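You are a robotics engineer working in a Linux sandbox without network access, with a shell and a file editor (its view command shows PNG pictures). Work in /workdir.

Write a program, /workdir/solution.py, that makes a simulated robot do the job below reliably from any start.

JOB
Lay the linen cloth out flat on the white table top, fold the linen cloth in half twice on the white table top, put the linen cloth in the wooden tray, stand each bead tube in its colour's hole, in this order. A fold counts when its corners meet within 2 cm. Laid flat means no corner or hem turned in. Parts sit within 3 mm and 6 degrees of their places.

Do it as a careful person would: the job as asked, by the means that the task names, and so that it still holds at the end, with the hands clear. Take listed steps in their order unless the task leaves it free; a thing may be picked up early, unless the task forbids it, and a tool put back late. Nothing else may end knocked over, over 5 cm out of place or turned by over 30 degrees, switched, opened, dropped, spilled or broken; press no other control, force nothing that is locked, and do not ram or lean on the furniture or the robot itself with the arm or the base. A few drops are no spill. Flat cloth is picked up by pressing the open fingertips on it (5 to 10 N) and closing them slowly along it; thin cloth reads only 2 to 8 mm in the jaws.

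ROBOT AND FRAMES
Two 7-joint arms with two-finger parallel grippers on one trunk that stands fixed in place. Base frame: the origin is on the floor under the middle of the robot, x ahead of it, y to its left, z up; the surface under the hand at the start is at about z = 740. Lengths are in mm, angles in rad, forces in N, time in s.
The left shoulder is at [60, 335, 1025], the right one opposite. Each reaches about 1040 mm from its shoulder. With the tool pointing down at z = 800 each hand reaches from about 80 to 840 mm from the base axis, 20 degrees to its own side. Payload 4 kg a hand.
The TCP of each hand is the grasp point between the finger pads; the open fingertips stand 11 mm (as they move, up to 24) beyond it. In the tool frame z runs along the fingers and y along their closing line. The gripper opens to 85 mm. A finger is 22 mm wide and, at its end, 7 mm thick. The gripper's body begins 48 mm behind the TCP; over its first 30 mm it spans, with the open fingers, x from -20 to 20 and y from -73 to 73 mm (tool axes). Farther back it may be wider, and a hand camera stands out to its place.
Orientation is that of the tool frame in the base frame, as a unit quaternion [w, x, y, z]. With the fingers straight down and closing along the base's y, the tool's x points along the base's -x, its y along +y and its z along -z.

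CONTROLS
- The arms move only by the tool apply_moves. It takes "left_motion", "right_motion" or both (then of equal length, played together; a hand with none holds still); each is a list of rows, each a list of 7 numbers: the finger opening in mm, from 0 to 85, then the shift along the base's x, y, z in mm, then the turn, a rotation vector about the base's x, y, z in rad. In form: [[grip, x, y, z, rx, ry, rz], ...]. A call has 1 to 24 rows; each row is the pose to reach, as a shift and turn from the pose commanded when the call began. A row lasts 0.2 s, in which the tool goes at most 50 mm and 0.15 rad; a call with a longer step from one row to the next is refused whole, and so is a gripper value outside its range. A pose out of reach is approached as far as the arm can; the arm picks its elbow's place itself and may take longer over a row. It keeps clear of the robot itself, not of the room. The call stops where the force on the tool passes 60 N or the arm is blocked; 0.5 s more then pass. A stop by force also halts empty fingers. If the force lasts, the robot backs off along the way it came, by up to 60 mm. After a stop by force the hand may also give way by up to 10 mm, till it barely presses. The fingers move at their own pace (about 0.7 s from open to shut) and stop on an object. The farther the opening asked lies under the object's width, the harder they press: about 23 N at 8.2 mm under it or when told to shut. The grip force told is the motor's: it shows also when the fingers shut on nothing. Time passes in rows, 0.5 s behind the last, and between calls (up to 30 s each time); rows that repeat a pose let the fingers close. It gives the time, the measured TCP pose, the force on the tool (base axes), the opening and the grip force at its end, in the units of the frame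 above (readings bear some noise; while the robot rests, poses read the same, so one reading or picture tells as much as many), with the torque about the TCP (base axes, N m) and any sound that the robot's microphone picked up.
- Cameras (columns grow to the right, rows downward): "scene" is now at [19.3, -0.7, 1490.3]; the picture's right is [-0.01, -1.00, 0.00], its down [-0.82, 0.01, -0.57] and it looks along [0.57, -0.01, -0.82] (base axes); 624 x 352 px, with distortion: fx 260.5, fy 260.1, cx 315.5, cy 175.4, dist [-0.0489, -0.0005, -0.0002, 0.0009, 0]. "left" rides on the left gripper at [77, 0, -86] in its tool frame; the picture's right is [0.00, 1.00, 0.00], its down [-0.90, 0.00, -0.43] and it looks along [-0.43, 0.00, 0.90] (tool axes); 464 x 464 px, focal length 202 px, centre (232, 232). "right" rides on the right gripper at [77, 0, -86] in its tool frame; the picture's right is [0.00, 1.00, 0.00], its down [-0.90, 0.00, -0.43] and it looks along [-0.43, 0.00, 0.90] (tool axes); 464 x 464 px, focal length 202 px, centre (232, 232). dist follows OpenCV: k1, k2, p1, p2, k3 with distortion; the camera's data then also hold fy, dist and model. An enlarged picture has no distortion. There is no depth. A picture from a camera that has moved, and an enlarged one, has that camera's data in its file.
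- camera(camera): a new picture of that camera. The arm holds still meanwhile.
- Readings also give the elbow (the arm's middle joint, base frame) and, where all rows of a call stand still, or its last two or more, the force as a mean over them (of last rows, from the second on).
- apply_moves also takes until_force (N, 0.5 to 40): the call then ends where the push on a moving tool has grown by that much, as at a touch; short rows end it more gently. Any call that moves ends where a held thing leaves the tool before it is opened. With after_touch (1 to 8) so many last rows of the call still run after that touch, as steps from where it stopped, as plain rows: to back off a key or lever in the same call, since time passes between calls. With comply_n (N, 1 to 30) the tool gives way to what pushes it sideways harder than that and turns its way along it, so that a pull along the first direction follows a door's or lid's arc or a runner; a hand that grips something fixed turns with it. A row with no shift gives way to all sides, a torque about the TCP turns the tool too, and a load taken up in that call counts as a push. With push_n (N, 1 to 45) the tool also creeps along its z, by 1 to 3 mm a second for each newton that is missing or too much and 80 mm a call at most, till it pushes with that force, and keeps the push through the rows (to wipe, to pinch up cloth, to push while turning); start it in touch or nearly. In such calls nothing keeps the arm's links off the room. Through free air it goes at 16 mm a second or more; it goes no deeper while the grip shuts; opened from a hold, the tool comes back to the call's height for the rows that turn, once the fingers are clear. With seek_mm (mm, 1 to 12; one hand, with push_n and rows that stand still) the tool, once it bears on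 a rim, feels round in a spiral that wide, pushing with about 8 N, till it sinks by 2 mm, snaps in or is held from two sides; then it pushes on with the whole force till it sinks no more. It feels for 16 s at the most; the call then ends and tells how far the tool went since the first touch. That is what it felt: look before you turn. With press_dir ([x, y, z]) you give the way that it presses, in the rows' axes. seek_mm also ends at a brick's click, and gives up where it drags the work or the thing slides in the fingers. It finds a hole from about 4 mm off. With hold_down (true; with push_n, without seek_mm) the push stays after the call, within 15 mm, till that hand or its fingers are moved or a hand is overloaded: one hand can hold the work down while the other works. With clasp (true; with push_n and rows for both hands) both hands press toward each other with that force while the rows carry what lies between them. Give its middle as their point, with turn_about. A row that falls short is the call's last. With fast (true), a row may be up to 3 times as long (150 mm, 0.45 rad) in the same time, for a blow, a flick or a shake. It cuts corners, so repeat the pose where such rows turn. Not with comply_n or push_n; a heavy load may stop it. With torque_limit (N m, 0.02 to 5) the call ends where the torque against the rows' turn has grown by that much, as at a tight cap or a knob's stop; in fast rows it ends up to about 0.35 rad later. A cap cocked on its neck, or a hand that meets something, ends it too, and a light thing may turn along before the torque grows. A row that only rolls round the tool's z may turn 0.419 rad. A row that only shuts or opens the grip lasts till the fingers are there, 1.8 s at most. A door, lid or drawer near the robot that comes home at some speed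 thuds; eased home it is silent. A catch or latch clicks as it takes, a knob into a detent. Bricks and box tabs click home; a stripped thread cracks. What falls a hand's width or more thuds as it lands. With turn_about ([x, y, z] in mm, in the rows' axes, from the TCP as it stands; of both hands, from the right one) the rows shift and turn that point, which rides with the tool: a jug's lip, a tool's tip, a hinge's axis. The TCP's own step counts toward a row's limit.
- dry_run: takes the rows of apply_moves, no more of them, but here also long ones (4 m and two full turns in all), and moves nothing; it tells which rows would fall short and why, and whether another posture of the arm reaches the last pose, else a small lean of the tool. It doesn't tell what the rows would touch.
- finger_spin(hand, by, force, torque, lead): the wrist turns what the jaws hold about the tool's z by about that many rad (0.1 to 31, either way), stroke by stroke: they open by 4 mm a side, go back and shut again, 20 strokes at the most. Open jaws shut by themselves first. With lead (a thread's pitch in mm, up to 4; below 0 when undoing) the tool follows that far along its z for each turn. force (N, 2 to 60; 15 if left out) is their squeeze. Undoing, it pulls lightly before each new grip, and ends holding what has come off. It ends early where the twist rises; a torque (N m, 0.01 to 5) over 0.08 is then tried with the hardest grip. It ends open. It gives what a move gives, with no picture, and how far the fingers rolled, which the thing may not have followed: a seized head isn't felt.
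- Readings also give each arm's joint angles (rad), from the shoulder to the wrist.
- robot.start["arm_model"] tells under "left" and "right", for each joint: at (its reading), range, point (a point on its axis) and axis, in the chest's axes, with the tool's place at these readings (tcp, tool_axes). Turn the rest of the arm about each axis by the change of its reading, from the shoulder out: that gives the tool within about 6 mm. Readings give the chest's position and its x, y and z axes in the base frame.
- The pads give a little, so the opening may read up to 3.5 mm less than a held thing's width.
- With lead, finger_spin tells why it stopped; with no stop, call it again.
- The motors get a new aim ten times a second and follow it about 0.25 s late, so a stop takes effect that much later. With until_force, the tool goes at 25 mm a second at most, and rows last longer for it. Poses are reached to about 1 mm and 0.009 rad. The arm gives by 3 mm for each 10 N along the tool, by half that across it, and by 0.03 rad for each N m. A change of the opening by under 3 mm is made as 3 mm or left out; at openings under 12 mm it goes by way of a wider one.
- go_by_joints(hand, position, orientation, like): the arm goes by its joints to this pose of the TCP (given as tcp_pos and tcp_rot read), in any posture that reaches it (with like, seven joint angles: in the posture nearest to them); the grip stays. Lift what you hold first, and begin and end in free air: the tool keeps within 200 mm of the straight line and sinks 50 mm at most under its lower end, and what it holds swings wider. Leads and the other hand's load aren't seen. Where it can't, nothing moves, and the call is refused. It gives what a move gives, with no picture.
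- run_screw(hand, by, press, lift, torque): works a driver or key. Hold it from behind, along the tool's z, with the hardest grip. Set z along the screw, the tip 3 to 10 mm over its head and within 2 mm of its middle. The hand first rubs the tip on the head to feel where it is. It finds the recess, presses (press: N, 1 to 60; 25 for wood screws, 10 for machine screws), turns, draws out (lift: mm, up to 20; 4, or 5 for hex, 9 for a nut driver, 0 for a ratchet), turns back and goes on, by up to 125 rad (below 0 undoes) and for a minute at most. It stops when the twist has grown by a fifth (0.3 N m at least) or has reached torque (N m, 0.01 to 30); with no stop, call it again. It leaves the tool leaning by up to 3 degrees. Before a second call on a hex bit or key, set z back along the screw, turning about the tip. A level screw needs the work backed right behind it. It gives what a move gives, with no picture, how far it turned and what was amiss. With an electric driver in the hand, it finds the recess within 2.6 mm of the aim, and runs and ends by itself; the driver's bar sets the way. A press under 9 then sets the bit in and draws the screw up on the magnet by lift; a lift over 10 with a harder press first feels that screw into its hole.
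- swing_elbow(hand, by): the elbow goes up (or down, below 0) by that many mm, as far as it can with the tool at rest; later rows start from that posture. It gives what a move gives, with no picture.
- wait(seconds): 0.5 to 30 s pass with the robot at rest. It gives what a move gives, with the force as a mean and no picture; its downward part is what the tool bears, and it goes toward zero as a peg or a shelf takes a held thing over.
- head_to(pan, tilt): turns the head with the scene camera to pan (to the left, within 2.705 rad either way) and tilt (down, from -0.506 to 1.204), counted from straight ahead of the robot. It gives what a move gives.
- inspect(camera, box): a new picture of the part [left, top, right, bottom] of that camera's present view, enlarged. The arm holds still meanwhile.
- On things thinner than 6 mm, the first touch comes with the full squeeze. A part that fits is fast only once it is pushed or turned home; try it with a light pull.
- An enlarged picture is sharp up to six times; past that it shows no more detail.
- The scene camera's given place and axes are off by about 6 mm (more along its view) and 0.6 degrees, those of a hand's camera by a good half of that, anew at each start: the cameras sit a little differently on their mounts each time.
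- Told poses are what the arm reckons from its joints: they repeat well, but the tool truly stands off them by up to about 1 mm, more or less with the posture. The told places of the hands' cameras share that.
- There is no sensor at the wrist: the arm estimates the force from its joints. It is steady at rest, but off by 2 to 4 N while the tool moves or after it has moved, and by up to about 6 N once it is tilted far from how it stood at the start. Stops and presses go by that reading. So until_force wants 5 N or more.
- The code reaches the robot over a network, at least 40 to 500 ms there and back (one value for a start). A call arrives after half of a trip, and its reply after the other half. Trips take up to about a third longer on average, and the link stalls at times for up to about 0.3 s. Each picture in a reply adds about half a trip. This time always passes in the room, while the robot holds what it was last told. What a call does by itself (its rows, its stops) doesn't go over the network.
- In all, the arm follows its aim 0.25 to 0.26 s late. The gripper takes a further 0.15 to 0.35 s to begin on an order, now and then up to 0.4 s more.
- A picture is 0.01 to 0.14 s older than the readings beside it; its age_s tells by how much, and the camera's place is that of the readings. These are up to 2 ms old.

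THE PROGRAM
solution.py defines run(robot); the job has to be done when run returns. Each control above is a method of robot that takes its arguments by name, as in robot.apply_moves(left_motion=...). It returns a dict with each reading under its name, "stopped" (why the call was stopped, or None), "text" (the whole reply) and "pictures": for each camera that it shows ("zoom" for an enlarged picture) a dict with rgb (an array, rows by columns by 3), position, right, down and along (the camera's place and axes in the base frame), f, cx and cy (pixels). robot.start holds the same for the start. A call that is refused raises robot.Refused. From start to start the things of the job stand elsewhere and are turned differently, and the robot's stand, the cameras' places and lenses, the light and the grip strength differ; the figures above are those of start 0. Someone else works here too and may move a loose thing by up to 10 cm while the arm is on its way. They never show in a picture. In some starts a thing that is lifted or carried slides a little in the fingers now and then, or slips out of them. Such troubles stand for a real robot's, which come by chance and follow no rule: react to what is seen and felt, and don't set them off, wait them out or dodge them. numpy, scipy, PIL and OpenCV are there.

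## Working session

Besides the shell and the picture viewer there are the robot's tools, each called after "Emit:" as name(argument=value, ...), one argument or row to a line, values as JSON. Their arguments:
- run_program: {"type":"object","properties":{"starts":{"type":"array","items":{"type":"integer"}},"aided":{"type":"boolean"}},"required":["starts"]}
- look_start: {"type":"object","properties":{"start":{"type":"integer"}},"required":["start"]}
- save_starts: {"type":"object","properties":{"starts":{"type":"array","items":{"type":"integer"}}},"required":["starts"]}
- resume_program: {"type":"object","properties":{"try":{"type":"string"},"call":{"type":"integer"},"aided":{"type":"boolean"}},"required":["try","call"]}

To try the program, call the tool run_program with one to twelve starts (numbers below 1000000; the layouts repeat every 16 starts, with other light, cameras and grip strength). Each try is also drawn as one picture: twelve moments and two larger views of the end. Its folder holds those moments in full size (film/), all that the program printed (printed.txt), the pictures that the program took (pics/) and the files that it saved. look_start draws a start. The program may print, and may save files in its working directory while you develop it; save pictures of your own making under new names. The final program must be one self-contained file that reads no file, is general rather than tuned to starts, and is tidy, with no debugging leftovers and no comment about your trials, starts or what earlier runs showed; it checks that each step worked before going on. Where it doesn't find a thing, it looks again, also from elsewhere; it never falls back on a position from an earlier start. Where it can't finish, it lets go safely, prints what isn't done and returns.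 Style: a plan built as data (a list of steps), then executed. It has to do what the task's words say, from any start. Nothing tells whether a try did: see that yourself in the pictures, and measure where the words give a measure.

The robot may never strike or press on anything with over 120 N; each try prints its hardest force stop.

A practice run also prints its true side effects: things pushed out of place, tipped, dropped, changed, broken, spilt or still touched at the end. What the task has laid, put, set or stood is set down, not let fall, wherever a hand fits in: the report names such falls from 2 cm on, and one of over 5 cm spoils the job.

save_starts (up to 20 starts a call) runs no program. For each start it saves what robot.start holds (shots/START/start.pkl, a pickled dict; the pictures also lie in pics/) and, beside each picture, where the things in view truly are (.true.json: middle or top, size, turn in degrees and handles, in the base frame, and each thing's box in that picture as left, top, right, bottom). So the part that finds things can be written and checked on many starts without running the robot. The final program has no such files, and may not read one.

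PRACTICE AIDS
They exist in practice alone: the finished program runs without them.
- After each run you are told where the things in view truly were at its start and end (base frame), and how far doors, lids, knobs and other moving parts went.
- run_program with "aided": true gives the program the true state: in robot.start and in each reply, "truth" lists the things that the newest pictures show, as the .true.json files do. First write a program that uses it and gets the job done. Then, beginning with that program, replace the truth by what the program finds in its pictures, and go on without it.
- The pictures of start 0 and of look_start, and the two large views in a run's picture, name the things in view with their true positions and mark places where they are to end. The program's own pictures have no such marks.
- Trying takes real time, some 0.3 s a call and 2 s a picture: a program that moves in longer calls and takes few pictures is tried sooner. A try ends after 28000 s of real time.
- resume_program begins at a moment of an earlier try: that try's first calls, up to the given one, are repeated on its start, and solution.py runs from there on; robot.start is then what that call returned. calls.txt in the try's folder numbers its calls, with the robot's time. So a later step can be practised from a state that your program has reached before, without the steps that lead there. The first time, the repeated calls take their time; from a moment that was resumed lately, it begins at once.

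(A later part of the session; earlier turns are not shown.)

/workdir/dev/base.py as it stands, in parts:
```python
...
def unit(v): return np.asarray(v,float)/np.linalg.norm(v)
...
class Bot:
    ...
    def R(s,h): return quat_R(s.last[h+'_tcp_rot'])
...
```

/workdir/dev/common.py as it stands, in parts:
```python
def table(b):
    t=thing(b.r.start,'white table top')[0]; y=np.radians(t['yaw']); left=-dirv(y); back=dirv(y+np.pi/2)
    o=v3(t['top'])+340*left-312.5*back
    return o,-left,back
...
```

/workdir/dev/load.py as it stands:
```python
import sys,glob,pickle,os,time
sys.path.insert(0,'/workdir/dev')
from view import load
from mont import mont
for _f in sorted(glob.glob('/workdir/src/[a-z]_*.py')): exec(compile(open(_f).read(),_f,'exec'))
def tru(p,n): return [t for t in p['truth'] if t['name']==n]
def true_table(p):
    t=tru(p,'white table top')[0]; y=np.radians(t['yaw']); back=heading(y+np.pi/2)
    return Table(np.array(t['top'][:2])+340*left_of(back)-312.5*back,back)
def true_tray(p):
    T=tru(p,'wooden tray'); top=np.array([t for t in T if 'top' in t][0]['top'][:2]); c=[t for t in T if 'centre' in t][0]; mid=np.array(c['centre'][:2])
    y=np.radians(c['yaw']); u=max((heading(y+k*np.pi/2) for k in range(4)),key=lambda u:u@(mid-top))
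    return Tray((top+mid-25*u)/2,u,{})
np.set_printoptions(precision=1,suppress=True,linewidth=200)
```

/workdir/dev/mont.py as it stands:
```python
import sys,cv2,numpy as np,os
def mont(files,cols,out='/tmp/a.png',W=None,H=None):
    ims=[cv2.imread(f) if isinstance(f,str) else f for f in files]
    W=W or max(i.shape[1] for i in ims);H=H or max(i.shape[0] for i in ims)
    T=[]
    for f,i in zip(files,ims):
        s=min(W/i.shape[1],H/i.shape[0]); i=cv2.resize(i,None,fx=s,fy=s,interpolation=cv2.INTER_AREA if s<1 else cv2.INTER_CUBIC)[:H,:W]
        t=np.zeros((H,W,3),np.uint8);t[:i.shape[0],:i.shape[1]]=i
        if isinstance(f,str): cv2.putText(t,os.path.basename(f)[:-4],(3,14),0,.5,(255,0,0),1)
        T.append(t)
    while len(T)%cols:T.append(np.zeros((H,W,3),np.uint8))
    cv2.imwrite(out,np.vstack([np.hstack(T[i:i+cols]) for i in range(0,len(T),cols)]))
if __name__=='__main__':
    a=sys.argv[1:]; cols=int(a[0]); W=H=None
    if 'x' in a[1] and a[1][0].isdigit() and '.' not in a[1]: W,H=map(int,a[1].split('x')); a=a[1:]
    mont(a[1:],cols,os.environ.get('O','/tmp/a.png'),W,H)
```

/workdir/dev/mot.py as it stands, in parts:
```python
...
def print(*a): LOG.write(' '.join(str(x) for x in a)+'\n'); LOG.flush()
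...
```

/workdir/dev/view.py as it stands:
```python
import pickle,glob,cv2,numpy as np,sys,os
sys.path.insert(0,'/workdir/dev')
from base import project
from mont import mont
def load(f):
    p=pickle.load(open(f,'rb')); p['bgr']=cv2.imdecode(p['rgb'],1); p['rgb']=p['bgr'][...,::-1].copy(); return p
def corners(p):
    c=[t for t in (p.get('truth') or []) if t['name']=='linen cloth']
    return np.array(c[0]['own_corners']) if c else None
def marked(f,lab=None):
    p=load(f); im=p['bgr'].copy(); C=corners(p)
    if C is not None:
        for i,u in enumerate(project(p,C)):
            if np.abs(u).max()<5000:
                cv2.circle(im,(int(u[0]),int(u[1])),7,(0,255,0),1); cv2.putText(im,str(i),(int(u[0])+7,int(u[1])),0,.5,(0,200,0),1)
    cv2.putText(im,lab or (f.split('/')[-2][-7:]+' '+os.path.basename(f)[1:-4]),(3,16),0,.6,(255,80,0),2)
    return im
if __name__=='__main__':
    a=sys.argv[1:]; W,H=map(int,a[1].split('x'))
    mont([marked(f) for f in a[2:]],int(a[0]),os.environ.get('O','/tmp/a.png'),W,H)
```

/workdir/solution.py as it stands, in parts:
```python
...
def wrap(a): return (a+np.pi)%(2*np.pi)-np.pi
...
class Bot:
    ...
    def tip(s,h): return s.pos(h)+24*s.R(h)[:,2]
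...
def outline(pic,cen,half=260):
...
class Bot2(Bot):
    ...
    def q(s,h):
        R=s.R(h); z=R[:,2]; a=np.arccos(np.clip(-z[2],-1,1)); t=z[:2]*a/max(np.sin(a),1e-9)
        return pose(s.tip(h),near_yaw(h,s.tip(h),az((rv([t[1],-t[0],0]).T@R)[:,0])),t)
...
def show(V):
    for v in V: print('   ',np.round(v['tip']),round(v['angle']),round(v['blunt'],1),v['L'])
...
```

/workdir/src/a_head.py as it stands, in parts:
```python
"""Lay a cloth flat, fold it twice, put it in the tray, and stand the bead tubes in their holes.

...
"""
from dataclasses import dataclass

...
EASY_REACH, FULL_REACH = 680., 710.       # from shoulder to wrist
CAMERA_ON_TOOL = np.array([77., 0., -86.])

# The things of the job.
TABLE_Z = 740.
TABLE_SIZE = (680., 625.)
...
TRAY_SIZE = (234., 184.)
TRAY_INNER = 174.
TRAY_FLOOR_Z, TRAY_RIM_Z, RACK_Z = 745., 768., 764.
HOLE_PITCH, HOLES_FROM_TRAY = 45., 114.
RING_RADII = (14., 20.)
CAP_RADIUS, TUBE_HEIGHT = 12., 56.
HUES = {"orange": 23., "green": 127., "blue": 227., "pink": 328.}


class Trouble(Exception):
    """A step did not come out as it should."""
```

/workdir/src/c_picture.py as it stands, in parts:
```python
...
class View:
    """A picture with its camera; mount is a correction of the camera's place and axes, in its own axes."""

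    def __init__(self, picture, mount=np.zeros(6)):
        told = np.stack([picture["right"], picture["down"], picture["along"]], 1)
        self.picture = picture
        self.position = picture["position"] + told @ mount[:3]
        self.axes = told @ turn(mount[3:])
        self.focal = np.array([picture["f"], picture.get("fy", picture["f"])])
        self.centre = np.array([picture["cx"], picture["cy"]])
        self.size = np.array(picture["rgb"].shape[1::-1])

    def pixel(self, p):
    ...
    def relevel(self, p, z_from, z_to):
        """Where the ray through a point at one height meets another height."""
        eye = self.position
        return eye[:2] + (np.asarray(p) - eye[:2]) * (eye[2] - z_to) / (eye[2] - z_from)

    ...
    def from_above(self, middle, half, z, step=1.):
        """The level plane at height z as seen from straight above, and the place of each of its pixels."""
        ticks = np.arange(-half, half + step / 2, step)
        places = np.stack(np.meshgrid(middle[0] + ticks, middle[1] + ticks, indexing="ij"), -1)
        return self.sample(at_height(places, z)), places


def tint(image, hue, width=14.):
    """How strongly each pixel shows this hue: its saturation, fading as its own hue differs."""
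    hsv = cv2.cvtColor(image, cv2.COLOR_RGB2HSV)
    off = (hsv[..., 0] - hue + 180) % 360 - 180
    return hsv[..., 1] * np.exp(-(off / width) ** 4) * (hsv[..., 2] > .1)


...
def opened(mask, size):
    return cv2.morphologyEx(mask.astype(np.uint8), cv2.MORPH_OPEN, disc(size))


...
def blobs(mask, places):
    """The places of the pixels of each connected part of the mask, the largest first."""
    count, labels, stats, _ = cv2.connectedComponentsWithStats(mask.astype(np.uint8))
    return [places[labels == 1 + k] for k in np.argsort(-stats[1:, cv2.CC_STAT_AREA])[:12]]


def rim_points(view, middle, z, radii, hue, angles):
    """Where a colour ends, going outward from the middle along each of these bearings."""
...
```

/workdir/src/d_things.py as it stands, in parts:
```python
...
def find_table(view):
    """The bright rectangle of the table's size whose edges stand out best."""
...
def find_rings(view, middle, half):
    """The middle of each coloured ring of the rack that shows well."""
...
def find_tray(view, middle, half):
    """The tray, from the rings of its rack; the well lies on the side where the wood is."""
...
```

```bash
cd /workdir; sed -i 's/TRAY_FLOOR_Z, TRAY_RIM_Z, RACK_Z = 745., 768., 764./TRAY_FLOOR_Z, TRAY_RIM_Z, RACK_Z = 745., 768., 768./' src/a_head.py; cat > /tmp/t1.py <<'E'
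exec(open('dev/load.py').read())
np.set_printoptions(precision=2)
def rays(v,rings): return {c:(at_height(p,RACK_Z)-v.position)@v.axes for c,p in rings.items()}
D=[]
for k in range(16):
    p=load(f'data/{k}/d001_scene.pkl'); tt=true_tray(p); obs=[]; rad=[]
    for i in (6,8,10):
        v=View(load(f'data/{k}/d{i:03d}_holesz.pkl')); R=find_rings(v,tt.middle+117*tt.to_rack,130)
        if k in(0,13): print(k,{c:(r-tt.middle)@np.array([tt.to_rack,left_of(tt.to_rack)]).T for c,r in R.items()})
        for c,r in rays(v,R).items():
            obs.append((v.position,v.axes,list(HUES).index(c)-1.5,r))
            rim=rim_points(v,R[c],RACK_Z,(16.5,23.5),HUES[c],np.linspace(0,6.28,72)); rad.append(fit_circle(rim,R[c],20)[1])
    D.append((tt,obs,np.mean(rad)))
def res(x,obs,z,pitch):
    out=[]
    for pos,ax,rank,r in obs:
        e=pos+ax@x[:3]; d=ax@turn(x[3:6])@r; q=e[:2]+d[:2]*(z-e[2])/d[2]
        out+=list((q-x[6:8]-rank*pitch*heading(x[8]))/.15)
    return np.r_[out,x[:3]/[2,2,4],x[3:6]/.005]
def fit(tt,obs,z,pitch):
    c=tt.middle+117*tt.to_rack
    return least_squares(res,np.r_[np.zeros(6),c,bearing(tt.to_rack)-np.pi/2],args=(obs,z,pitch))
for z in (764,766,768,770,772):
    print(z,[round(sum(fit(tt,obs,z,pitch).cost for tt,obs,_ in D[:13]+D[14:])) for pitch in (44,44.5,45,45.5,46,46.5)])
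for tt,obs,rad in D:
    f=fit(tt,obs,768,45.); x=f.x; d=x[6:8]-tt.middle
    print(x[:3],np.degrees(x[3:6]),'rms',round(np.sqrt(np.mean(f.fun[:-6]**2))*.15,2),np.array([d@tt.to_rack,d@left_of(tt.to_rack)]),round(rad,2))
E
python3 /tmp/t1.py
```

```text
0 {'orange': array([113.26,  70.11]), 'green': array([113.  ,  22.51]), 'blue': array([112.74, -25.11]), 'pink': array([112.47, -72.66])}
0 {'orange': array([114.75,  73.47]), 'green': array([114.39,  25.85]), 'blue': array([114.13, -21.86]), 'pink': array([113.86, -69.45])}
0 {'orange': array([116.16,  67.75]), 'green': array([115.85,  20.32]), 'blue': array([115.58, -27.21]), 'pink': array([115.22, -74.86])}
13 {'orange': array([118.22,  65.8 ]), 'green': array([118.16,  19.53]), 'blue': array([118.19, -26.87]), 'pink': array([118.19, -73.39])}
13 {'green': array([114.78,  21.93]), 'blue': array([114.87, -24.59]), 'pink': array([114.88, -71.  ])}
13 {'green': array([121.67,  22.  ]), 'blue': array([121.72, -24.45]), 'pink': array([121.78, -70.9 ])}
764 [182, 139, 104, 78, 61, 53]
766 [138, 104, 77, 60, 51, 51]
768 [104, 78, 60, 51, 51, 59]
770 [80, 62, 52, 52, 60, 77]
772 [65, 55, 54, 62, 78, 104]
[-1.69 -1.26 12.8 ] [-0.04 -0.08 -0.01] rms 0.05 [115.62  -0.36] 21.09
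[-0.15 -0.66  2.97] [ 0.01 -0.03 -0.01] rms 0.02 [116.9    0.75] 20.19
[ 1.87 -1.49  4.95] [0.07 0.26 0.06] rms 0.05 [116.73   0.26] 20.41
[ 0.2  -4.04  8.62] [ 0.1  -0.07  0.01] rms 0.06 [116.44   1.1 ] 20.86
[2.97 1.07 8.41] [-0.31  0.16 -0.01] rms 0.05 [118.39   0.2 ] 20.59
[-0.72  1.88  6.42] [-0.06  0.15  0.1 ] rms 0.05 [117.77  -0.46] 20.39
[ 1.42 -2.56 -2.31] [ 0.44 -0.16 -0.28] rms 0.07 [116.62   0.58] 19.82
[ 3.32 -0.27  7.47] [-0.19  0.19  0.01] rms 0.05 [118.05   0.1 ] 20.54
[2.11 3.12 5.35] [-0.12  0.15  0.11] rms 0.05 [118.02  -1.96] 20.24
[ 3.51 -0.88 -2.81] [ 0.15  0.11 -0.2 ] rms 0.06 [117.26  -0.08] 19.75
[-1.54 -1.62  4.85] [-0.02 -0.19 -0.06] rms 0.05 [116.43   1.01] 20.39
[ 0.91 -0.78  8.75] [ 0.09 -0.16 -0.09] rms 0.07 [115.67   0.68] 20.75
[ 0.37 -1.36 -7.91] [0.12 0.03 0.  ] rms 0.04 [117.06  -1.39] 19.37
[-2.75 -1.76  6.67] [ 0.05 -0.17  0.01] rms 0.07 [118.12  -0.34] 20.58
[-0.82 -1.71  3.87] [0.15 0.06 0.05] rms 0.05 [115.47   1.61] 20.32
[-1.37  0.12  2.52] [ 0.04 -0.13 -0.04] rms 0.03 [117.89   0.54] 20.14
```

```bash
cd /workdir; python3 - <<'E'
import re
s=open('src/a_head.py').read()
s=s.replace("HOLE_PITCH, HOLES_FROM_TRAY = 45., 114.","HOLE_PITCH, HOLES_FROM_TRAY = 46., 117.").replace("RING_RADII = (14., 20.)","RING_RADII = (14.3, 20.3)")
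s=s.replace("TRAY_FLOOR_Z, TRAY_RIM_Z, RACK_Z = 745., 768., 768.","TRAY_FLOOR_Z, RACK_Z = 745., 768.")
s=s.replace("CAP_RADIUS, TUBE_HEIGHT = 12., 56.","CAP_RADIUS, TUBE_HEIGHT = 12., 56.\nCAP_Z = TABLE_Z + TUBE_HEIGHT")
s=s.replace('"pink": 328.}','"pink": 328.}\nWOOD_HUE = 32.\nNEIGHBOUR_GAP, NEIGHBOUR_TOP = 55., 930.  # things on the table to the left stand this far off and this high')
s=s.replace("from dataclasses import dataclass","from dataclasses import dataclass, replace\nfrom functools import partial")
s=s.replace("CAMERA_ON_TOOL = np.array([77., 0., -86.])","""CAMERA_ON_TOOL = np.array([77., 0., -86.])
CAMERA_AXES = np.array([[0., 1., 0.], [-.9027, 0., -.4302], [-.4302, 0., .9027]]).T
HAND_CAMERA = {"f": 202., "cx": 232., "cy": 232.}
ELBOW_UP = [-.6, .3, -.6, 1.9, .2, .9, 0.]""")
open('src/a_head.py','w').write(s)
s=open('src/d_things.py').read()
s+='''def find_wood(view, table):
    """The middle of the largest patch of wood on the table."""
    image, places = view.from_above(table.point(TABLE_SIZE[0] / 2, TABLE_SIZE[1] / 2), 480, RACK_Z, 3.)
    patches = blobs(opened(tint(image, WOOD_HUE, 11) > .2, 5) & table.holds(places, -10), places)
    if not patches or len(patches[0]) * 9 < .15 * np.prod(TRAY_SIZE):
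        return None
    return np.array(cv2.minAreaRect(patches[0].astype(np.float32))[0], float)


def spot_cap(view, colour, middle, half, allowed=None, z=CAP_Z):
    """Roughly where a cap of this colour is: the best round spot of its size, or None."""
    image, places = view.from_above(middle, half, z, 1.5)
    radius = np.hypot(*np.mgrid[-12:13, -12:13]) * 1.5
    x, y = np.mgrid[-12:13, -12:13]
    away = unit(middle - view.position[:2])
    inside = radius < CAP_RADIUS - 1
    around = (radius > CAP_RADIUS + 1) & (radius < CAP_RADIUS + 6) & (x * away[0] + y * away[1] > -5)
    match = cv2.filter2D(tint(image, HUES[colour], 16), -1, (inside / inside.sum() - around / around.sum()).astype(np.float32))
    if allowed is not None:
        match = match * allowed(places)
    return places[np.unravel_index(match.argmax(), match.shape)] if match.max() > .17 else None


def measure_cap(view, colour, guess, z=CAP_Z):
    """Middle and radius of a cap's top at this height, from the part of its rim that faces away from the camera."""
    away = guess - view.position[:2]
    spread = 1.7 if norm(away) > CAP_RADIUS else np.pi
    for _ in range(2):
        rim = rim_points(view, guess, z, (CAP_RADIUS - 4.5, CAP_RADIUS + 4.5), HUES[colour],
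                         bearing(away) + np.linspace(-spread, spread, 60))
        if len(rim) < 24:
            return None
        guess, radius, share = fit_circle(rim, guess, CAP_RADIUS)
    return (guess, radius) if share > .55 else None


'''
open('src/d_things.py','w').write(s)
E
cat > /tmp/t1.py <<'E'
exec(open('dev/load.py').read())
np.set_printoptions(precision=1)
for k in range(16):
    p=load(f'data/{k}/d001_scene.pkl'); T=true_table(p); tt=true_tray(p); v=View(p); C=np.array([t['centre'][:2] for t in tru(p,'bead tube')])
    row=[find_wood(v,T)-tt.middle-25*tt.to_rack]
    for c in HUES:
        hole=v.relevel(tt.middle+117*tt.to_rack+(1.5-list(HUES).index(c))*46*left_of(tt.to_rack),768,796)
        g=spot_cap(v,c,T.point(340,312),480,lambda P:T.holds(P,-10)&(np.linalg.norm(P-hole,axis=-1)>30))
        row.append(None if g is None else g-C[np.linalg.norm(C-g,axis=1).argmin()])
    v=View(load(f'data/{k}/d011_tube.pkl')); r=[]
    for c in HUES:
        g=spot_cap(v,c,C[0],45)
        if g is not None:
            m=measure_cap(v,c,g); r.append((c,None if m is None else (m[0]-C[0],round(m[1],2))))
    print(k,*row,r)
E
python3 /tmp/t1.py | sed 's/array//g; s/np.float64//g'
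```

```text
0 [-18.9   3.3] [-5.4 -1.1] [-4.9  1.4] [-10.9   5.4] [-6.9  2.4] [('orange', (([ 4.1, -0.2]), (12.68)))]
1 [-21.9  -2. ] [-21.   -2.5] [-17.   -0.5] [-20.5  -1. ] [-18.  -3.] [('orange', (([2.2, 0.5]), (12.1)))]
2 [-16.4  -6.6] [-9.9 -0.1] [-7.4 -1.1] [-13.9   1.9] [-14.9   1.4] [('orange', (([-0.3,  2.5]), (12.1)))]
3 [-18.5  19.8] [-8.  21.5] [-5.5 19. ] [-10.   22.5] [-15.5  21.5] [('orange', (([-1.6, -1.9]), (12.5))), ('blue', (([49. , -8.6]), (12.63)))]
4 [-3.1  1.5] [4.5 3. ] [4.5 2.5] [3.5 0.5] [4.5 3. ] [('orange', (([0.4, 4.8]), (12.3)))]
5 [-21.  18.] [-6.4 11.4] [-5.4 11.9] [-6.9 11.4] [-7.9 12.9] [('orange', (([3.5, 3.2]), (12.1))), ('blue', None)]
6 [-13.2  -1.1] [-8.5  0.5] [-3.5 -1.5] [-2.5 -1. ] None [('orange', (([-4.2,  0.7]), (11.7))), ('blue', None)]
7 [-5.2  2.6] [-1.5  1.5] [-1.  2.] [-1.5  0.5] [-2.5  2. ] [('orange', (([1.3, 2.9]), (12.3)))]
8 [10.3 -1.7] [17.5 -4. ] [17.5 -6.5] [22.  -6.5] [16.  -3.5] [('orange', (([6.1, 4.2]), (11.97)))]
9 [-17.5  -0.9] [-11.   2.] [-9.5  4. ] [-13.5   1.5] [-9.5  2. ] [('orange', (([-1.2,  4. ]), (11.7)))]
10 [-10.2   1. ] [2.5 1.5] [1.5 2. ] [1.5 0.5] [3. 1.] [('orange', (([ 1.7, -1.9]), (12.18)))]
11 [-9.9 -6.5] [ 3.5 -6. ] [ 3.5 -5. ] [ 3. -5.] [ 4. -5.] [('orange', (([2.3, 1.2]), (12.3)))]
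12 [ 3.7 -3.8] [12.  -6.5] [10.5 -7.5] [15. -8.] [ 17.5 -12. ] [('orange', (([-0.4, -0.5]), (11.3)))]
13 [ -7.2 -11.3] [-2.4 -7.6] [ -1.9 -12.6] [-3.9 -8.6] [ -4.4 -11.1] [('orange', (([ 2.4, -1.9]), (12.19)))]
14 [-7.3  6.4] [4.5 5.5] [2. 9.] [4.5 6. ] [5.5 5. ] [('orange', (([0.5, 0.9]), (12.04)))]
15 [-5.8 -0.7] [ 1.5 -0.5] [ 3.  -0.5] [ 3. -1.] [-10.   6.] [('orange', (([ 2.2, -2.2]), (11.96)))]
```

```bash
cd /workdir; sed -i 's/if match.max() > .17 else None/if match.max() > .11 else None/' src/d_things.py; cat > src/f_arms.py <<'E'
# ---------------------------------------------------------------- moving the arms

@dataclass(frozen=True)
class Pose:
    """Where a hand's fingertips are, the bearing of its camera's side, and how its fingers lean from straight down."""
    hand: str
    tip: np.ndarray
    yaw: float
    lean: np.ndarray

    @property
    def axes(self):
        return turn([self.lean[1], -self.lean[0], 0]) @ turn([0, 0, self.yaw]) @ np.diag([1., -1., -1.])

    @property
    def tcp(self):
        return self.tip - TIP_BEYOND_TCP * self.axes[:, 2]

    @property
    def reach(self):
        return norm(self.tip - WRIST_BEHIND_TIP * self.axes[:, 2] - SHOULDER[self.hand])

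    @property
    def twist(self):
        """The yaw, counted from the way out from the shoulder."""
        return wrap(self.yaw - outward(self.hand, self.tip))

    def at(self, p=None, z=None):
        return replace(self, tip=at_height(self.tip if p is None else p, self.tip[2] if z is None else z))

    def shifted(self, way, z=None):
        return self.at(self.tip[:2] + way, z)

    def within(self, reach=FULL_REACH):
        """The same pose, leaning outward as far as the arm needs."""
        pose, out = self, heading(outward(self.hand, self.tip))
        while pose.reach > reach and norm(pose.lean) < 1.3:
            pose = replace(pose, lean=pose.lean + .02 * out)
        return pose

    def numbers(self):
        return np.array([*self.tip, outward(self.hand, self.tip) + self.twist, *self.lean])

    def hull(self, opening):
        """Points on the outside of the fingers, the gripper's body, the camera and the wrist."""
        boxes = ((11, opening / 2 + 7, 0), (14, opening / 2 + 24, -40), (20, 73, -72), (45, 45, -160), (45, 45, -330))
        points = [(a * x, b * y, z) for x, y, z in boxes for a in (-1, 0, 1) for b in (-1, 0, 1)]
        points += [(100, y, z) for y in (-25, 25) for z in (-100, -140)]
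        return self.tip + np.array(points, float) @ self.axes.T


def outward(hand, p):
    return bearing(np.asarray(p)[:2] - SHOULDER[hand][:2])


def upright(hand, p, z, yaw):
    return Pose(hand, at_height(p, z), yaw, np.zeros(2))


def level_pose(hand, p, z, yaw, least=0.):
    """The pose that leans least while both fingertips stay at one height, or None if none is in reach."""
    way = heading(yaw) * np.sign(np.cos(yaw - outward(hand, p)))
    for lean in np.arange(least, .95, .03):
        pose = Pose(hand, at_height(p, z), yaw, lean * way)
        if max(pose.reach, pose.at(z=z + 70).reach) < FULL_REACH:
            return pose
    return None


def viewpoint(hand, target, distance, twist=0.):
    """A pose whose camera sees the target past the fingers, their tips that far from it."""
    out = outward(hand, target)
    for lean in np.arange(.12, 1.1, .03):
        pose = Pose(hand, target, out + twist, lean * heading(out))
        pose = replace(pose, tip=target - pose.axes @ [50, 0, distance])
        if pose.reach < EASY_REACH:
            break
    return pose


def park_pose(hand):
    return Pose(hand, np.array([330., SIDE[hand] * 470, 1000.]), 0., np.array([.1, 0.]))


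class Arms:
    """The robot's two arms and three cameras."""

    def __init__(self, robot):
        self.robot = robot
        self.reading = robot.start
        self.opening = {hand: 85. if self.gap(hand) > 30 else 0. for hand in HANDS}
        self.mounts = {camera: np.zeros(6) for camera in (*HANDS, "scene")}
        self.head = robot.start["pictures"].get("scene")

    def call(self, control, **arguments):
        try:
            reply = getattr(self.robot, control)(**arguments)
        except self.robot.Refused as refusal:
            raise Trouble(f"{control} was refused: {refusal}") from refusal
        if "left_tcp_pos" in reply:
            self.reading = reply
        return reply

    def gap(self, hand):
        return self.reading[hand + "_finger_gap"]

    def pose(self, hand):
        axes = Rotation.from_quat(np.roll(self.reading[hand + "_tcp_rot"], -1)).as_matrix()
        lean = unit(axes[:2, 2]) * np.arccos(np.clip(-axes[2, 2], -1, 1))
        yaw = bearing(turn([-lean[1], lean[0], 0]) @ axes[:, 0])
        return Pose(hand, self.reading[hand + "_tcp_pos"] + TIP_BEYOND_TCP * axes[:, 2], yaw, lean)

    def rows(self, motions, **options):
        """Play rows as they are; a stop that was not asked for is trouble."""
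        reply = self.call("apply_moves", **{hand + "_motion": np.array(rows, float).tolist() for hand, rows in motions.items()}, **options)
        self.opening.update({hand: float(rows[-1][0]) for hand, rows in motions.items()})
        if reply["stopped"] and "until_force" not in options:
            raise Trouble(f"a move was stopped: {reply['stopped']}")
        return bool(reply["stopped"])

    def move(self, *stations, opening=None, step=45., **options):
        """Go through stations, each a pose or a list of poses, one for each moving hand. True if a touch ended it."""
        stations = [station if isinstance(station, list) else [station] for station in stations]
        way = [[self.pose(pose.hand) for pose in stations[0]]]
        for station in stations:
            way += poses_between(way[-1], station, step)
        for first in range(0, len(way) - 1, 24):
            motions = {}
            for start, *later in zip(*way[first:first + 25]):
                grip = self.opening[start.hand] if opening is None else opening
                motions[start.hand] = [[grip, *(pose.tcp - start.tcp), *turn_between(start.axes, pose.axes)] for pose in later]
            if self.rows(motions, **options):
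                return True
        for pose in way[-1]:
            if norm(self.pose(pose.hand).tip - pose.tip) > 25:
                raise Trouble(f"the {pose.hand} hand fell short of its aim")
        return False

    def travel(self, *poses, opening=None, height=860.):
        """Go to these poses the safe way: up, across, and down."""
        here = [self.pose(pose.hand) for pose in poses]
        heights = [max(a.tip[2], b.tip[2], height) for a, b in zip(here, poses)]
        self.move([pose.at(z=z).within() for pose, z in zip(here, heights)],
                  [pose.at(z=z).within() for pose, z in zip(poses, heights)], list(poses), opening=opening)

    def park(self, *hands):
        away = [park_pose(hand) for hand in hands or HANDS if norm(self.pose(hand).tip - park_pose(hand).tip) > 20]
        if away:
            self.travel(*away)

    def reset(self, hand):
        """Park the hand with its elbow up and its wrist in the middle of its range."""
        pose = park_pose(hand)
        self.call("go_by_joints", hand=hand, position=pose.tcp.tolist(), like=ELBOW_UP,
                  orientation=np.roll(Rotation.from_matrix(pose.axes).as_quat(), 1).tolist())

    def grip(self, hands, opening):
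        self.rows({hand: [[opening, 0, 0, 0, 0, 0, 0]] for hand in hands})

    def rise(self, hands, height=30.):
        self.rows({hand: [[self.opening[hand], 0, 0, height * k / 2, 0, 0, 0] for k in (1, 2)] for hand in hands})

    def view(self, camera):
        picture = self.call("camera", camera=camera)["pictures"][camera]
        if camera == "scene":
            self.head = picture
        return View(picture, self.mounts[camera])

    def close_view(self, camera, points):
        """An enlarged picture of the part of the camera's view that holds these points."""
        if camera == "scene":
            whole = View(self.head) if self.head else self.view(camera)
        else:
            pose = self.pose(camera)
            right, down, along = (pose.axes @ CAMERA_AXES).T
            whole = View({**HAND_CAMERA, "position": pose.tcp + pose.axes @ CAMERA_ON_TOOL, "right": right,
                          "down": down, "along": along, "rgb": np.empty((464, 464, 0))})
        pixels = whole.pixel(points)
        low = np.clip(pixels.min(0), 0, whole.size - 40)
        high = np.clip(pixels.max(0), low + 40, whole.size)
        reply = self.call("inspect", camera=camera, box=[int(x) for x in (*low, *high)])
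        return View(reply["pictures"]["zoom"], self.mounts[camera])


def poses_between(starts, ends, step):
    """The stations from one to the next, near enough to each other for one row each."""
    changes = [end.numbers() - start.numbers() for start, end in zip(starts, ends)]
    count = max(max((norm(d[:3]) + TIP_BEYOND_TCP * norm(d[4:])) / step, (abs(d[3]) + norm(d[4:])) / .14) for d in changes)
    stations = []
    for share in np.linspace(0, 1, int(count) + 2)[1:]:
        numbers = [start.numbers() + share * d for start, d in zip(starts, changes)]
        stations.append([Pose(start.hand, n[:3], n[3], n[4:]) for start, n in zip(starts, numbers)])
    return stations


def around(p, z, radius):
    return at_height(np.asarray(p)[:2] + radius * heading(np.arange(8) * np.pi / 4).T, z)


E
cat > src/g_bench.py <<'E'
# ---------------------------------------------------------------- keeping track of the bench

class Bench:
    """The arms, and where the things were last seen."""

    def __init__(self, robot):
        self.arms = Arms(robot)
        self.table = None
        self.tray = None
        self.tubes = {}

    def top_at(self, points, margin):
        """The height of what stands at or near these points, the cloth aside."""
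        top = np.where(self.table.place(points)[..., 0] < margin - NEIGHBOUR_GAP, NEIGHBOUR_TOP, 0.)
        if self.tray:
            top = np.maximum(top, RACK_Z * (self.tray.distance(points) < margin))
        for tube in self.tubes.values():
            top = np.maximum(top, CAP_Z * (np.linalg.norm(points[..., :2] - tube, axis=-1) < CAP_RADIUS + margin))
        return top

    def has_room(self, pose, opening, margin=6.):
        hull = pose.hull(opening)
        return bool(np.all(hull[:, 2] > self.top_at(hull, margin) + 4))

    def search(self, find):
        """Apply find to the head's view of the table and, till it finds something, to views from the hands."""
        self.arms.park()
        found = find(self.arms.close_view("scene", np.vstack([at_height(self.table.outline(), z) for z in (700, 830)])))
        for hand, across, depth in (("right", 480, 160), ("right", 480, 420), ("left", 180, 160), ("left", 180, 420)):
            if found is not None:
                break
            self.arms.travel(viewpoint(hand, at_height(self.table.point(across, depth), TABLE_Z), 280))
            found = find(self.arms.view(hand))
            self.arms.park(hand)
        return found

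    def tray_in(self, view):
        return find_tray(view, self.table.point(TABLE_SIZE[0] / 2, TABLE_SIZE[1] / 2), 440)

    def tube_in(self, view, colour):
        """Roughly where the tube of this colour stands on the table, its ring on the rack aside."""
        ring = view.relevel(self.tray.holes[colour], RACK_Z, CAP_Z)

        def allowed(places):
            return self.table.holds(places, -10) & (np.linalg.norm(places - ring, axis=-1) > 30) \
                & (self.tray.distance(places) > -15)
        return spot_cap(view, colour, self.table.point(TABLE_SIZE[0] / 2, TABLE_SIZE[1] / 2), 440, allowed)

    def look_over(self):
        """Find the tray again, and such tubes as show."""
        def find(view):
            tray = self.tray_in(view)
            if tray is None and (wood := find_wood(view, self.table)) is not None:
                tray = find_tray(self.arms.close_view(view.camera, around(wood, RACK_Z, 170)), wood, 170)
            if tray is not None:
                self.tray = tray
                self.tubes = {colour: tube for colour in HUES if (tube := self.tube_in(view, colour)) is not None}
            return tray
        if self.search(find) is None:
            raise Trouble("the tray was not found")

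    def rack(self):
        return np.mean(list(self.tray.holes.values()), 0)


def find_the_table(bench):
    arms = bench.arms
    for hand in HANDS:
        arms.reset(hand)
    for head in (None, (0., .85), (.35, .95), (-.35, .95)):
        if head:
            arms.call("head_to", pan=head[0], tilt=head[1])
        bench.table = find_table(arms.view("scene"))
        if bench.table:
            return bench.look_over()
    raise Trouble("the white table top was not found")


def calibrate_camera(bench, hand):
    """Find how the hand's camera truly sits on its mount, from three views of the rack's rings."""
    arms, sightings = bench.arms, []
    arms.mounts[hand] = np.zeros(6)
    rack = bench.rack()
    for twist, distance in ((-1.3, 130), (0., 270), (1.3, 130)):
        arms.travel(viewpoint(hand, at_height(rack, RACK_Z), distance, twist), height=0.)
        view = arms.close_view(hand, around(rack, RACK_Z, 120))
        rings = find_rings(view, rack, 130)
        if len(rings) < 2:
            bench.look_over()
            raise Trouble("the rings did not show")
        sightings += [(view, list(HUES).index(colour) - 1.5, (at_height(p, RACK_Z) - view.position) @ view.axes)
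                      for colour, p in rings.items()]
    arms.park(hand)

    def misses(x):
        found = []
        for view, rank, ray in sightings:
            eye, way = view.position + view.axes @ x[:3], view.axes @ turn(x[3:6]) @ ray
            found.append(eye[:2] + way[:2] * (RACK_Z - eye[2]) / way[2] - x[6:8] - rank * HOLE_PITCH * heading(x[8]))
        return np.concatenate([np.ravel(found) / .3, x[:3] / [2.5, 2.5, 5.], x[3:6] / .005])

    fit = least_squares(misses, [0, 0, 0, 0, 0, 0, *rack, bearing(-left_of(bench.tray.to_rack))], loss="soft_l1")
    if np.percentile(np.abs(fit.fun[:-6]), 75) > 3:
        bench.look_over()
        raise Trouble("the views of the rings do not agree")
    arms.mounts[hand] = fit.x[:6]


E
cat > src/k_tubes.py <<'E'
# ---------------------------------------------------------------- the bead tubes

TUBE_HAND = "right"
TUBE_HOLD_Z = CAP_Z - 8     # the height at which the fingers hold a standing tube


def tube_pose(bench, p, lean, opening):
    """A pose that holds a tube standing here, with that lean and room for the fingers."""
    out = outward(TUBE_HAND, p)
    for twist in sorted(np.arange(-1.4, 1.5, .2), key=abs):
        pose = Pose(TUBE_HAND, at_height(p, TUBE_HOLD_Z), out + twist, lean * heading(out + twist))
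        pose = replace(pose, tip=pose.tip + 9 * pose.axes[:, 2])
        if pose.at(z=850).reach < FULL_REACH + 15 and bench.has_room(pose, opening, 2.):
            return pose
    return None


def see_cap(bench, colour, p, z=CAP_Z, half=45.):
    view = bench.arms.close_view(TUBE_HAND, around(p, z, half + 10))
    guess = spot_cap(view, colour, p, half, z=z)
    return None if guess is None else measure_cap(view, colour, guess, z)


def see_rack(bench):
    """Measure the tray from where the hand is now. False if its rings do not show."""
    tray = find_tray(bench.arms.close_view(TUBE_HAND, around(bench.rack(), RACK_Z, 115)), bench.rack(), 125)
    tray = tray or bench.tray_in(bench.arms.view(TUBE_HAND))
    bench.tray = tray or bench.tray
    return tray is not None


def pick_tube(bench, colour):
    arms = bench.arms
    if colour not in bench.tubes:
        bench.tubes[colour] = bench.search(partial(bench.tube_in, colour=colour))
    tube = bench.tubes.pop(colour)
    if tube is None:
        raise Trouble(f"the {colour} tube was not found")
    needs = [level_pose(TUBE_HAND, p, TUBE_HOLD_Z, outward(TUBE_HAND, p)) for p in (tube, bench.tray.holes[colour])]
    if None in needs:
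        raise Trouble(f"the {colour} tube is out of reach")
    lean = max(norm(pose.lean) for pose in needs)
    pose = tube_pose(bench, tube, lean, 44) or tube_pose(bench, tube, lean + .3, 36)
    if pose is None:
        raise Trouble(f"there is no room for the fingers round the {colour} tube")
    arms.travel(pose.at(z=pose.tip[2] + 50), opening=60)
    cap = see_cap(bench, colour, tube)
    if cap is None or abs(cap[1] - CAP_RADIUS) > 1.2:
        raise Trouble(f"the {colour} tube does not stand where it was seen")
    pose = pose.shifted(cap[0] - tube)
    arms.move(pose.at(z=pose.tip[2] + 30), pose.at(z=pose.tip[2] + 30), opening=44)
    if arms.move(pose, until_force=7):
        raise Trouble(f"the fingers met something beside the {colour} tube")
    arms.grip([TUBE_HAND], 10)
    if not 16 < arms.gap(TUBE_HAND) < 28:
        raise Trouble(f"the fingers did not get the {colour} tube")
    return norm(pose.lean)


def stand_tube(bench, colour):
    arms = bench.arms
    lean = pick_tube(bench, colour)
    clear = RACK_Z - TABLE_Z + 8
    for _ in range(4):
        hole = bench.tray.holes[colour]
        pose = tube_pose(bench, hole, lean, 34)
        if pose is None:
            raise Trouble(f"the {colour} hole cannot be reached")
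        arms.travel(pose.at(z=pose.tip[2] + TUBE_HEIGHT + 10), height=0.)
        if see_rack(bench) and norm(bench.tray.holes[colour] - hole) < 25:
            break
    else:
        raise Trouble(f"the {colour} hole was not seen")
    now = arms.pose(TUBE_HAND)
    cap = see_cap(bench, colour, hole, CAP_Z + now.tip[2] - pose.tip[2], 25.)
    print("held", cap and (cap[0] - hole - now.tip[:2] + pose.tip[:2], cap[1]))
    pose = pose.shifted(bench.tray.holes[colour] - hole)
    arms.move(pose.at(z=pose.tip[2] + clear), pose.at(z=pose.tip[2] + clear))
    arms.move(pose.at(z=pose.tip[2] - 2), step=5, until_force=6)
    print("down", arms.pose(TUBE_HAND).tip - pose.tip, arms.reading["right_ft_force"])
    if arms.pose(TUBE_HAND).tip[2] > pose.tip[2] + 12:
        arms.rows({TUBE_HAND: [[10, 0, 0, 0, 0, 0, 0]] * 3}, push_n=9, seek_mm=5, press_dir=[0, 0, -1], until_force=40)
        print("seek", arms.pose(TUBE_HAND).tip - pose.tip, arms.reading["text"][:300])
    arms.grip([TUBE_HAND], 36)
    arms.rise([TUBE_HAND], 50)
    cap = see_cap(bench, colour, bench.tray.holes[colour])
    print("stood", cap and (cap[0] - bench.tray.holes[colour], cap[1]))


E
python3 - <<'E'
s=open('/workdir/src/c_picture.py').read()
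s=s.replace('''    def __init__(self, picture, mount=np.zeros(6)):
''','''    def __init__(self, picture, camera="scene", mount=np.zeros(6)):
''').replace("        self.picture = picture\n","        self.picture, self.camera = picture, camera\n")
open('/workdir/src/c_picture.py','w').write(s)
s=open('/workdir/src/f_arms.py').read()
s=s.replace("View(picture, self.mounts[camera])","View(picture, camera, self.mounts[camera])").replace('View(reply["pictures"]["zoom"], self.mounts[camera])','View(reply["pictures"]["zoom"], camera, self.mounts[camera])')
open('/workdir/src/f_arms.py','w').write(s)
E
cat > dev/hook.py <<'E'

# ======== development hooks
import pickle, sys, traceback
np.set_printoptions(precision=1, suppress=True, linewidth=200, legacy='1.25')
_LOG = open('log.txt', 'w'); _say = print
class DEV: n = 0; calls = 0; truth = {}; arms = None; raw = []
def print(*a):
    _LOG.write('[%d %.0fs] ' % (DEV.calls, DEV.arms.reading['clock'] if DEV.arms else 0) + ' '.join(str(x) for x in a) + '\n'); _LOG.flush()
def _note(o):
    if 'truth' in o:
        DEV.raw = o['truth']
        for t in o['truth']: DEV.truth[t['name'] + ('' if 'centre' in t else ' top')] = t
_call = Arms.call
def _dev_call(self, control, **kw):
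    if DEV.arms is None: _note(self.robot.start)
    DEV.arms = self; DEV.calls += 1
    o = _call(self, control, **kw); _note(o)
    if o.get('stopped') and 'until_force' not in kw: print('STOPPED', o['stopped'])
    if control == 'apply_moves' and 'short' in o['text']: print('SHORT', [l for l in o['text'].split('\n') if 'short' in l])
    if control in ('camera', 'inspect'):
        p = o['pictures']['zoom' if control == 'inspect' else kw['camera']]; q = dict(p); DEV.n += 1
        q['rgb'] = cv2.imencode('.png', p['rgb'][..., ::-1])[1]; q['truth'] = DEV.raw; q['camera'] = kw['camera']; q['mount'] = self.mounts[kw['camera']]
        q['read'] = {k: v for k, v in self.reading.items() if k not in ('pictures', 'truth', 'text', 'arm_model')}
        f = sys._getframe(1)
        while f.f_code.co_name in ('view', 'close_view', 'search', '<lambda>', 'find', '<listcomp>'): f = f.f_back
        pickle.dump(q, open('d%03d_%s.pkl' % (DEV.calls, f.f_code.co_name), 'wb'))
    return o
Arms.call = _dev_call
def true_corners(): return np.array(DEV.truth['linen cloth']['own_corners'])
def attempt(f, *a):
    try: return f(*a)
    except Trouble as e: print('TROUBLE', f.__name__, a[1:], e)
    except Exception: print(traceback.format_exc())
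E
cat > dev/mk.sh <<'E'
cd /workdir; cat src/[a-z]_*.py dev/hook.py /tmp/exp.py > solution.py && python3 -m py_compile solution.py
E
cat > /tmp/exp.py <<'E'
def run(robot):
    b=Bench(robot); attempt(find_the_table,b); print(b.table,b.tray,b.tubes)
    for h in HANDS:
        attempt(calibrate_camera,b,h); print(h,b.arms.mounts[h][:3],np.degrees(b.arms.mounts[h][3:])*10)
    for c in HUES:
        for k in range(2):
            try: stand_tube(b,c); break
            except Trouble as e: print('TROUBLE',c,e); b.arms.grip(['right'],60); b.look_over()
    b.arms.park(); b.arms.view('scene')
    for c,hole in b.tray.holes.items():
        T=[t for t in DEV.raw if t['name']=='bead tube']; t=min(T,key=lambda t:norm(t['centre'][:2]-hole)); print(c,t['centre'][:2]-hole,t['centre'][2],t['tilt'])
E
sh dev/mk.sh
```

```text
(no output)
```

Emit:
run_program(
  starts=[0,1,6],
  aided=true,
)

```text
start 0: the program ran to its end; ended at 156 s after 93 calls; force stops 0; side effects: none; picture: runs/018_start0/film.png
truly, at the start (base frame, mm): linen cloth middle [776.0, 144.0, 757.0], its own corners [[784.0, 238.0, 745.0], [760.0, 166.0, 742.0], [674.0, 103.0, 766.0], [895.0, 91.0, 741.0]], 34% lying open; white table top top [704.0, -35.0, 740.0], turned -135.0 degrees; wooden tray top [579.0, -111.0, 745.0], turned 63.0 degrees; wooden tray middle [556.0, -100.0, 754.0], turned 63.0 degrees; bead tube middle [415.0, 43.0, 768.0], turned 97.0 degrees; bead tube middle [368.0, -21.0, 768.0], turned 110.0 degrees; bead tube middle [479.0, -244.0, 768.0], turned -166.0 degrees; bead tube middle [319.0, -70.0, 768.0], turned -160.0 degrees
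truly, at the end (base frame, mm): linen cloth middle [776.0, 144.0, 757.0], its own corners [[784.0, 238.0, 745.0], [760.0, 166.0, 742.0], [674.0, 103.0, 766.0], [895.0, 91.0, 741.0]], 34% lying open; white table top top [704.0, -35.0, 740.0], turned -135.0 degrees; wooden tray top [578.0, -111.0, 745.0], turned 63.0 degrees; wooden tray middle [556.0, -100.0, 754.0], turned 63.0 degrees; bead tube middle [442.0, -120.0, 774.0], turned 80.0 degrees; bead tube middle [463.0, -79.0, 774.0], turned 96.0 degrees; bead tube middle [485.0, -38.0, 774.0], turned -144.0 degrees; bead tube middle [505.0, 3.0, 774.0], turned -166.0 degrees

start 1: the program ran to its end; ended at 122 s after 72 calls; force stops 0; side effects: none; picture: runs/018_start1/film.png
truly, at the start (base frame, mm): linen cloth middle [546.0, 195.0, 757.0], its own corners [[469.0, 286.0, 776.0], [521.0, 196.0, 741.0], [511.0, 145.0, 741.0], [631.0, 279.0, 741.0]], 31% lying open; white table top top [672.0, 23.0, 740.0], turned -90.0 degrees; wooden tray top [472.0, -67.0, 745.0], turned -164.0 degrees; wooden tray middle [479.0, -91.0, 754.0], turned -164.0 degrees; bead tube middle [706.0, -60.0, 768.0], turned 85.0 degrees; bead tube middle [492.0, -275.0, 768.0], turned 18.0 degrees; bead tube middle [686.0, -180.0, 768.0], turned 179.0 degrees; bead tube middle [652.0, 47.0, 768.0], turned -178.0 degrees; cone holder middle [513.0, 468.0, 774.0], turned -90.0 degrees; tension disc middle [577.0, 468.0, 762.0], turned -90.0 degrees; violet cord cone middle [693.0, 468.0, 813.0], turned -90.0 degrees; tension weight middle [629.0, 468.0, 759.0], turned -90.0 degrees; spooler parts board middle [605.0, 508.0, 757.0], turned -90.0 degrees; tension disc middle [511.0, 548.0, 762.0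], turned -90.0 degrees; guide mast middle [695.0, 548.0, 835.0], turned -90.0 degrees; guide arm middle [604.0, 548.0, 765.0], turned -90.0 degrees
truly, at the end (base frame, mm): linen cloth middle [546.0, 195.0, 757.0], its own corners [[469.0, 286.0, 776.0], [521.0, 196.0, 741.0], [511.0, 145.0, 741.0], [631.0, 279.0, 741.0]], 31% lying open; white table top top [672.0, 23.0, 740.0], turned -90.0 degrees; wooden tray top [472.0, -67.0, 745.0], turned -164.0 degrees; wooden tray middle [479.0, -91.0, 754.0], turned -164.0 degrees; bead tube middle [570.0, -161.0, 774.0], turned 81.0 degrees; bead tube middle [526.0, -174.0, 774.0], turned 28.0 degrees; bead tube middle [482.0, -186.0, 774.0], turned -175.0 degrees; bead tube middle [437.0, -199.0, 774.0], turned 169.0 degrees; cone holder middle [513.0, 468.0, 774.0], turned -90.0 degrees; tension disc middle [511.0, 548.0, 762.0], turned -90.0 degrees; tension disc middle [577.0, 468.0, 762.0], turned -90.0 degrees; guide arm middle [604.0, 548.0, 765.0], turned -90.0 degrees; spooler parts board middle [605.0, 508.0, 757.0], turned -90.0 degrees; tension weight middle [629.0, 468.0, 759.0], turned -90.0 degrees; guide mast middle [695.0, 548.0, 835.0], turned -90.0 degrees; violet cord cone middle [693.0, 468.0, 813.0], turned -90.0 degrees

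start 6: the program ran to its end; ended at 177 s after 93 calls; force stops 0; side effects: none; picture: runs/018_start6/film.png
truly, at the start (base frame, mm): linen cloth middle [598.0, 176.0, 760.0], its own corners [[524.0, 236.0, 767.0], [574.0, 170.0, 743.0], [555.0, 97.0, 741.0], [676.0, 229.0, 741.0]], 23% lying open; white table top top [722.0, 23.0, 740.0], turned -90.0 degrees; wooden tray top [685.0, -103.0, 745.0], turned -87.0 degrees; wooden tray middle [710.0, -102.0, 754.0], turned -87.0 degrees; bead tube middle [778.0, -258.0, 768.0], turned -147.0 degrees; bead tube middle [500.0, -199.0, 768.0], turned 26.0 degrees; bead tube middle [712.0, -270.0, 768.0], turned -119.0 degrees; bead tube middle [520.0, -245.0, 768.0], turned 97.0 degrees; cone holder middle [563.0, 468.0, 774.0], turned -90.0 degrees; tension disc middle [627.0, 468.0, 762.0], turned -90.0 degrees
truly, at the end (base frame, mm): linen cloth middle [598.0, 176.0, 760.0], its own corners [[524.0, 236.0, 767.0], [574.0, 170.0, 743.0], [555.0, 97.0, 741.0], [676.0, 229.0, 741.0]], 23% lying open; white table top top [722.0, 23.0, 740.0], turned -90.0 degrees; wooden tray top [685.0, -103.0, 745.0], turned -87.0 degrees; wooden tray middle [710.0, -102.0, 754.0], turned -87.0 degrees; bead tube middle [798.0, -28.0, 774.0], turned -131.0 degrees; bead tube middle [680.0, -124.0, 773.0], turned 27.0 degrees; bead tube middle [803.0, -120.0, 774.0], turned -108.0 degrees; bead tube middle [749.0, -144.0, 757.0], turned -177.0 degrees; cone holder middle [563.0, 468.0, 774.0], turned -90.0 degrees; tension disc middle [561.0, 548.0, 762.0], turned -90.0 degrees; tension disc middle [627.0, 468.0, 762.0], turned -90.0 degrees; guide arm middle [654.0, 548.0, 765.0], turned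 -90.0 degrees; spooler parts board middle [655.0, 508.0, 757.0], turned -90.0 degrees; tension weight middle [679.0, 468.0, 759.0], turned -90.0 degrees
```

```bash
cd /workdir; for k in 0 1 6; do echo == $k; cut -c1-260 runs/018_start$k/log.txt | grep -v "^\(left\|right\|clock\)" | tail -n +2; done
```

```text
== 0
[11 32s] left [-2.2  1.9 -0.7] [ 1.1 -3.3 -1.1]
[18 49s] right [-1.4 -0.3  8.4] [-0.8 -1.7 -0.7]
[26 62s] held (array([-0.2, -0.1]), 11.468305415050745)
[28 67s] down [0.  0.6 6.1] [0.3, -0.1, 1.8]
[31 69s] stood (array([-2.6, -1.4]), 12.516856871641119)
[39 78s] held (array([ 0.2, -0.1]), 11.398174116945208)
[41 82s] down [-0.   0.5  6.5] [-1.0, 0.3, 1.7]
[44 85s] stood (array([-2.6, -1.3]), 12.493851032161512)
[52 95s] held (array([-0.4, -1.1]), 11.409712197976116)
[54 99s] down [0.7 0.5 6.1] [-0.6, -0.1, 1.6]
[57 101s] stood (array([-1.5, -2. ]), 12.560920954615733)
[74 119s] TROUBLE pink the pink hole was not seen
[85 138s] held (array([-0.3, -1.1]), 12.436832856157691)
[87 141s] down [ 0.9  0.3 22.3] [-0.4, -0.1, 2.4]
[88 149s] seek [-4.  -1.3  0.5] clock: 148.6
[91 151s] stood (array([-2.6, -1.5]), 12.727105675645447)
[93 155s] orange [-1.1 -0.8] 774.0 0
[93 155s] green [-1.5 -0.6] 774.0 0
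[93 155s] blue [-0.8 -0.3] 774.0 0
[93 155s] pink [-2.2 -0.1] 774.0 0
== 1
[11 33s] left [ 0.8  3.6 -2.7] [-0.7  1.1  0.5]
[18 49s] right [-0.2  0.1 -2. ] [-1.2 -0.1 -0.1]
[26 61s] held (array([0.4, 0.2]), 11.280204909584935)
[28 66s] down [0.3 0.6 6.9] [0.0, 2.0, -0.1]
[31 68s] stood (array([-2.7, -0.9]), 12.651315846630046)
[39 77s] held (array([-0.5, -0.8]), 11.39551064775752)
[41 81s] down [0.5 0.2 6.1] [0.1, 1.9, 1.4]
[44 84s] stood (array([-2.5, -1.3]), 12.533599780752045)
[52 94s] held (array([-0.3, -0. ]), 11.378914407666121)
[54 98s] down [ 0.5 -0.4  6. ] [0.5, 3.2, 0.5]
[57 100s] stood (array([-2.6, -1.3]), 12.545900227750852)
[65 111s] held (array([0. , 0.1]), 11.342327930451544)
[67 115s] down [1.  0.9 7. ] [-0.9, 3.2, 0.9]
[70 118s] stood (array([-3.1, -1.1]), 12.66665156752289)
[72 121s] orange [-1.5 -0.5] 774.0 0
[72 121s] green [-1.2 -0.9] 774.0 0
[72 121s] blue [-1.  -0.2] 774.0 0
[72 121s] pink [-1.7 -0.6] 774.0 0
== 6
[11 34s] left [ 0.   2.5 -0.4] [-0.8 -2.7 -0.8]
[18 50s] right [ 1.5 -0.5 -7.2] [ 6.3 -1.6 -0.7]
[26 62s] held (array([-0.8, -0.4]), 11.334238620300027)
[28 66s] down [0.5 0.  7. ] [1.4, 0.1, 3.8]
[31 69s] stood (array([-0.9, -1.8]), 12.48658699420837)
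[37 79s] STOPPED stopped in row 9 (right hand): the held thing left the tool; the commanded pose is now the measured one
[37 79s] TROUBLE green a move was stopped: stopped in row 9 (right hand): the held thing left the tool; the commanded pose is now the measured one
[53 112s] TROUBLE green the green tube was not found
[63 125s] held (array([-0.4, -0.2]), 11.247975409057776)
[65 129s] down [ 0.5 -0.1  6. ] [1.0, -1.3, 1.7]
[68 131s] stood (array([-1.4, -0.1]), 12.824481758084099)
[74 141s] STOPPED stopped in row 10 (right hand): the held thing left the tool; the commanded pose is now the measured one
[74 141s] TROUBLE pink a move was stopped: stopped in row 10 (right hand): the held thing left the tool; the commanded pose is now the measured one
[90 174s] TROUBLE pink the pink tube was not found
[93 175s] orange [2.8 2.3] 774.0 0
[93 175s] green [  5.5 -43.8] 774.0 0
[93 175s] blue [3.1 2.2] 774.0 0
[93 175s] pink [ 0.8 48.1] 774.0 0
```

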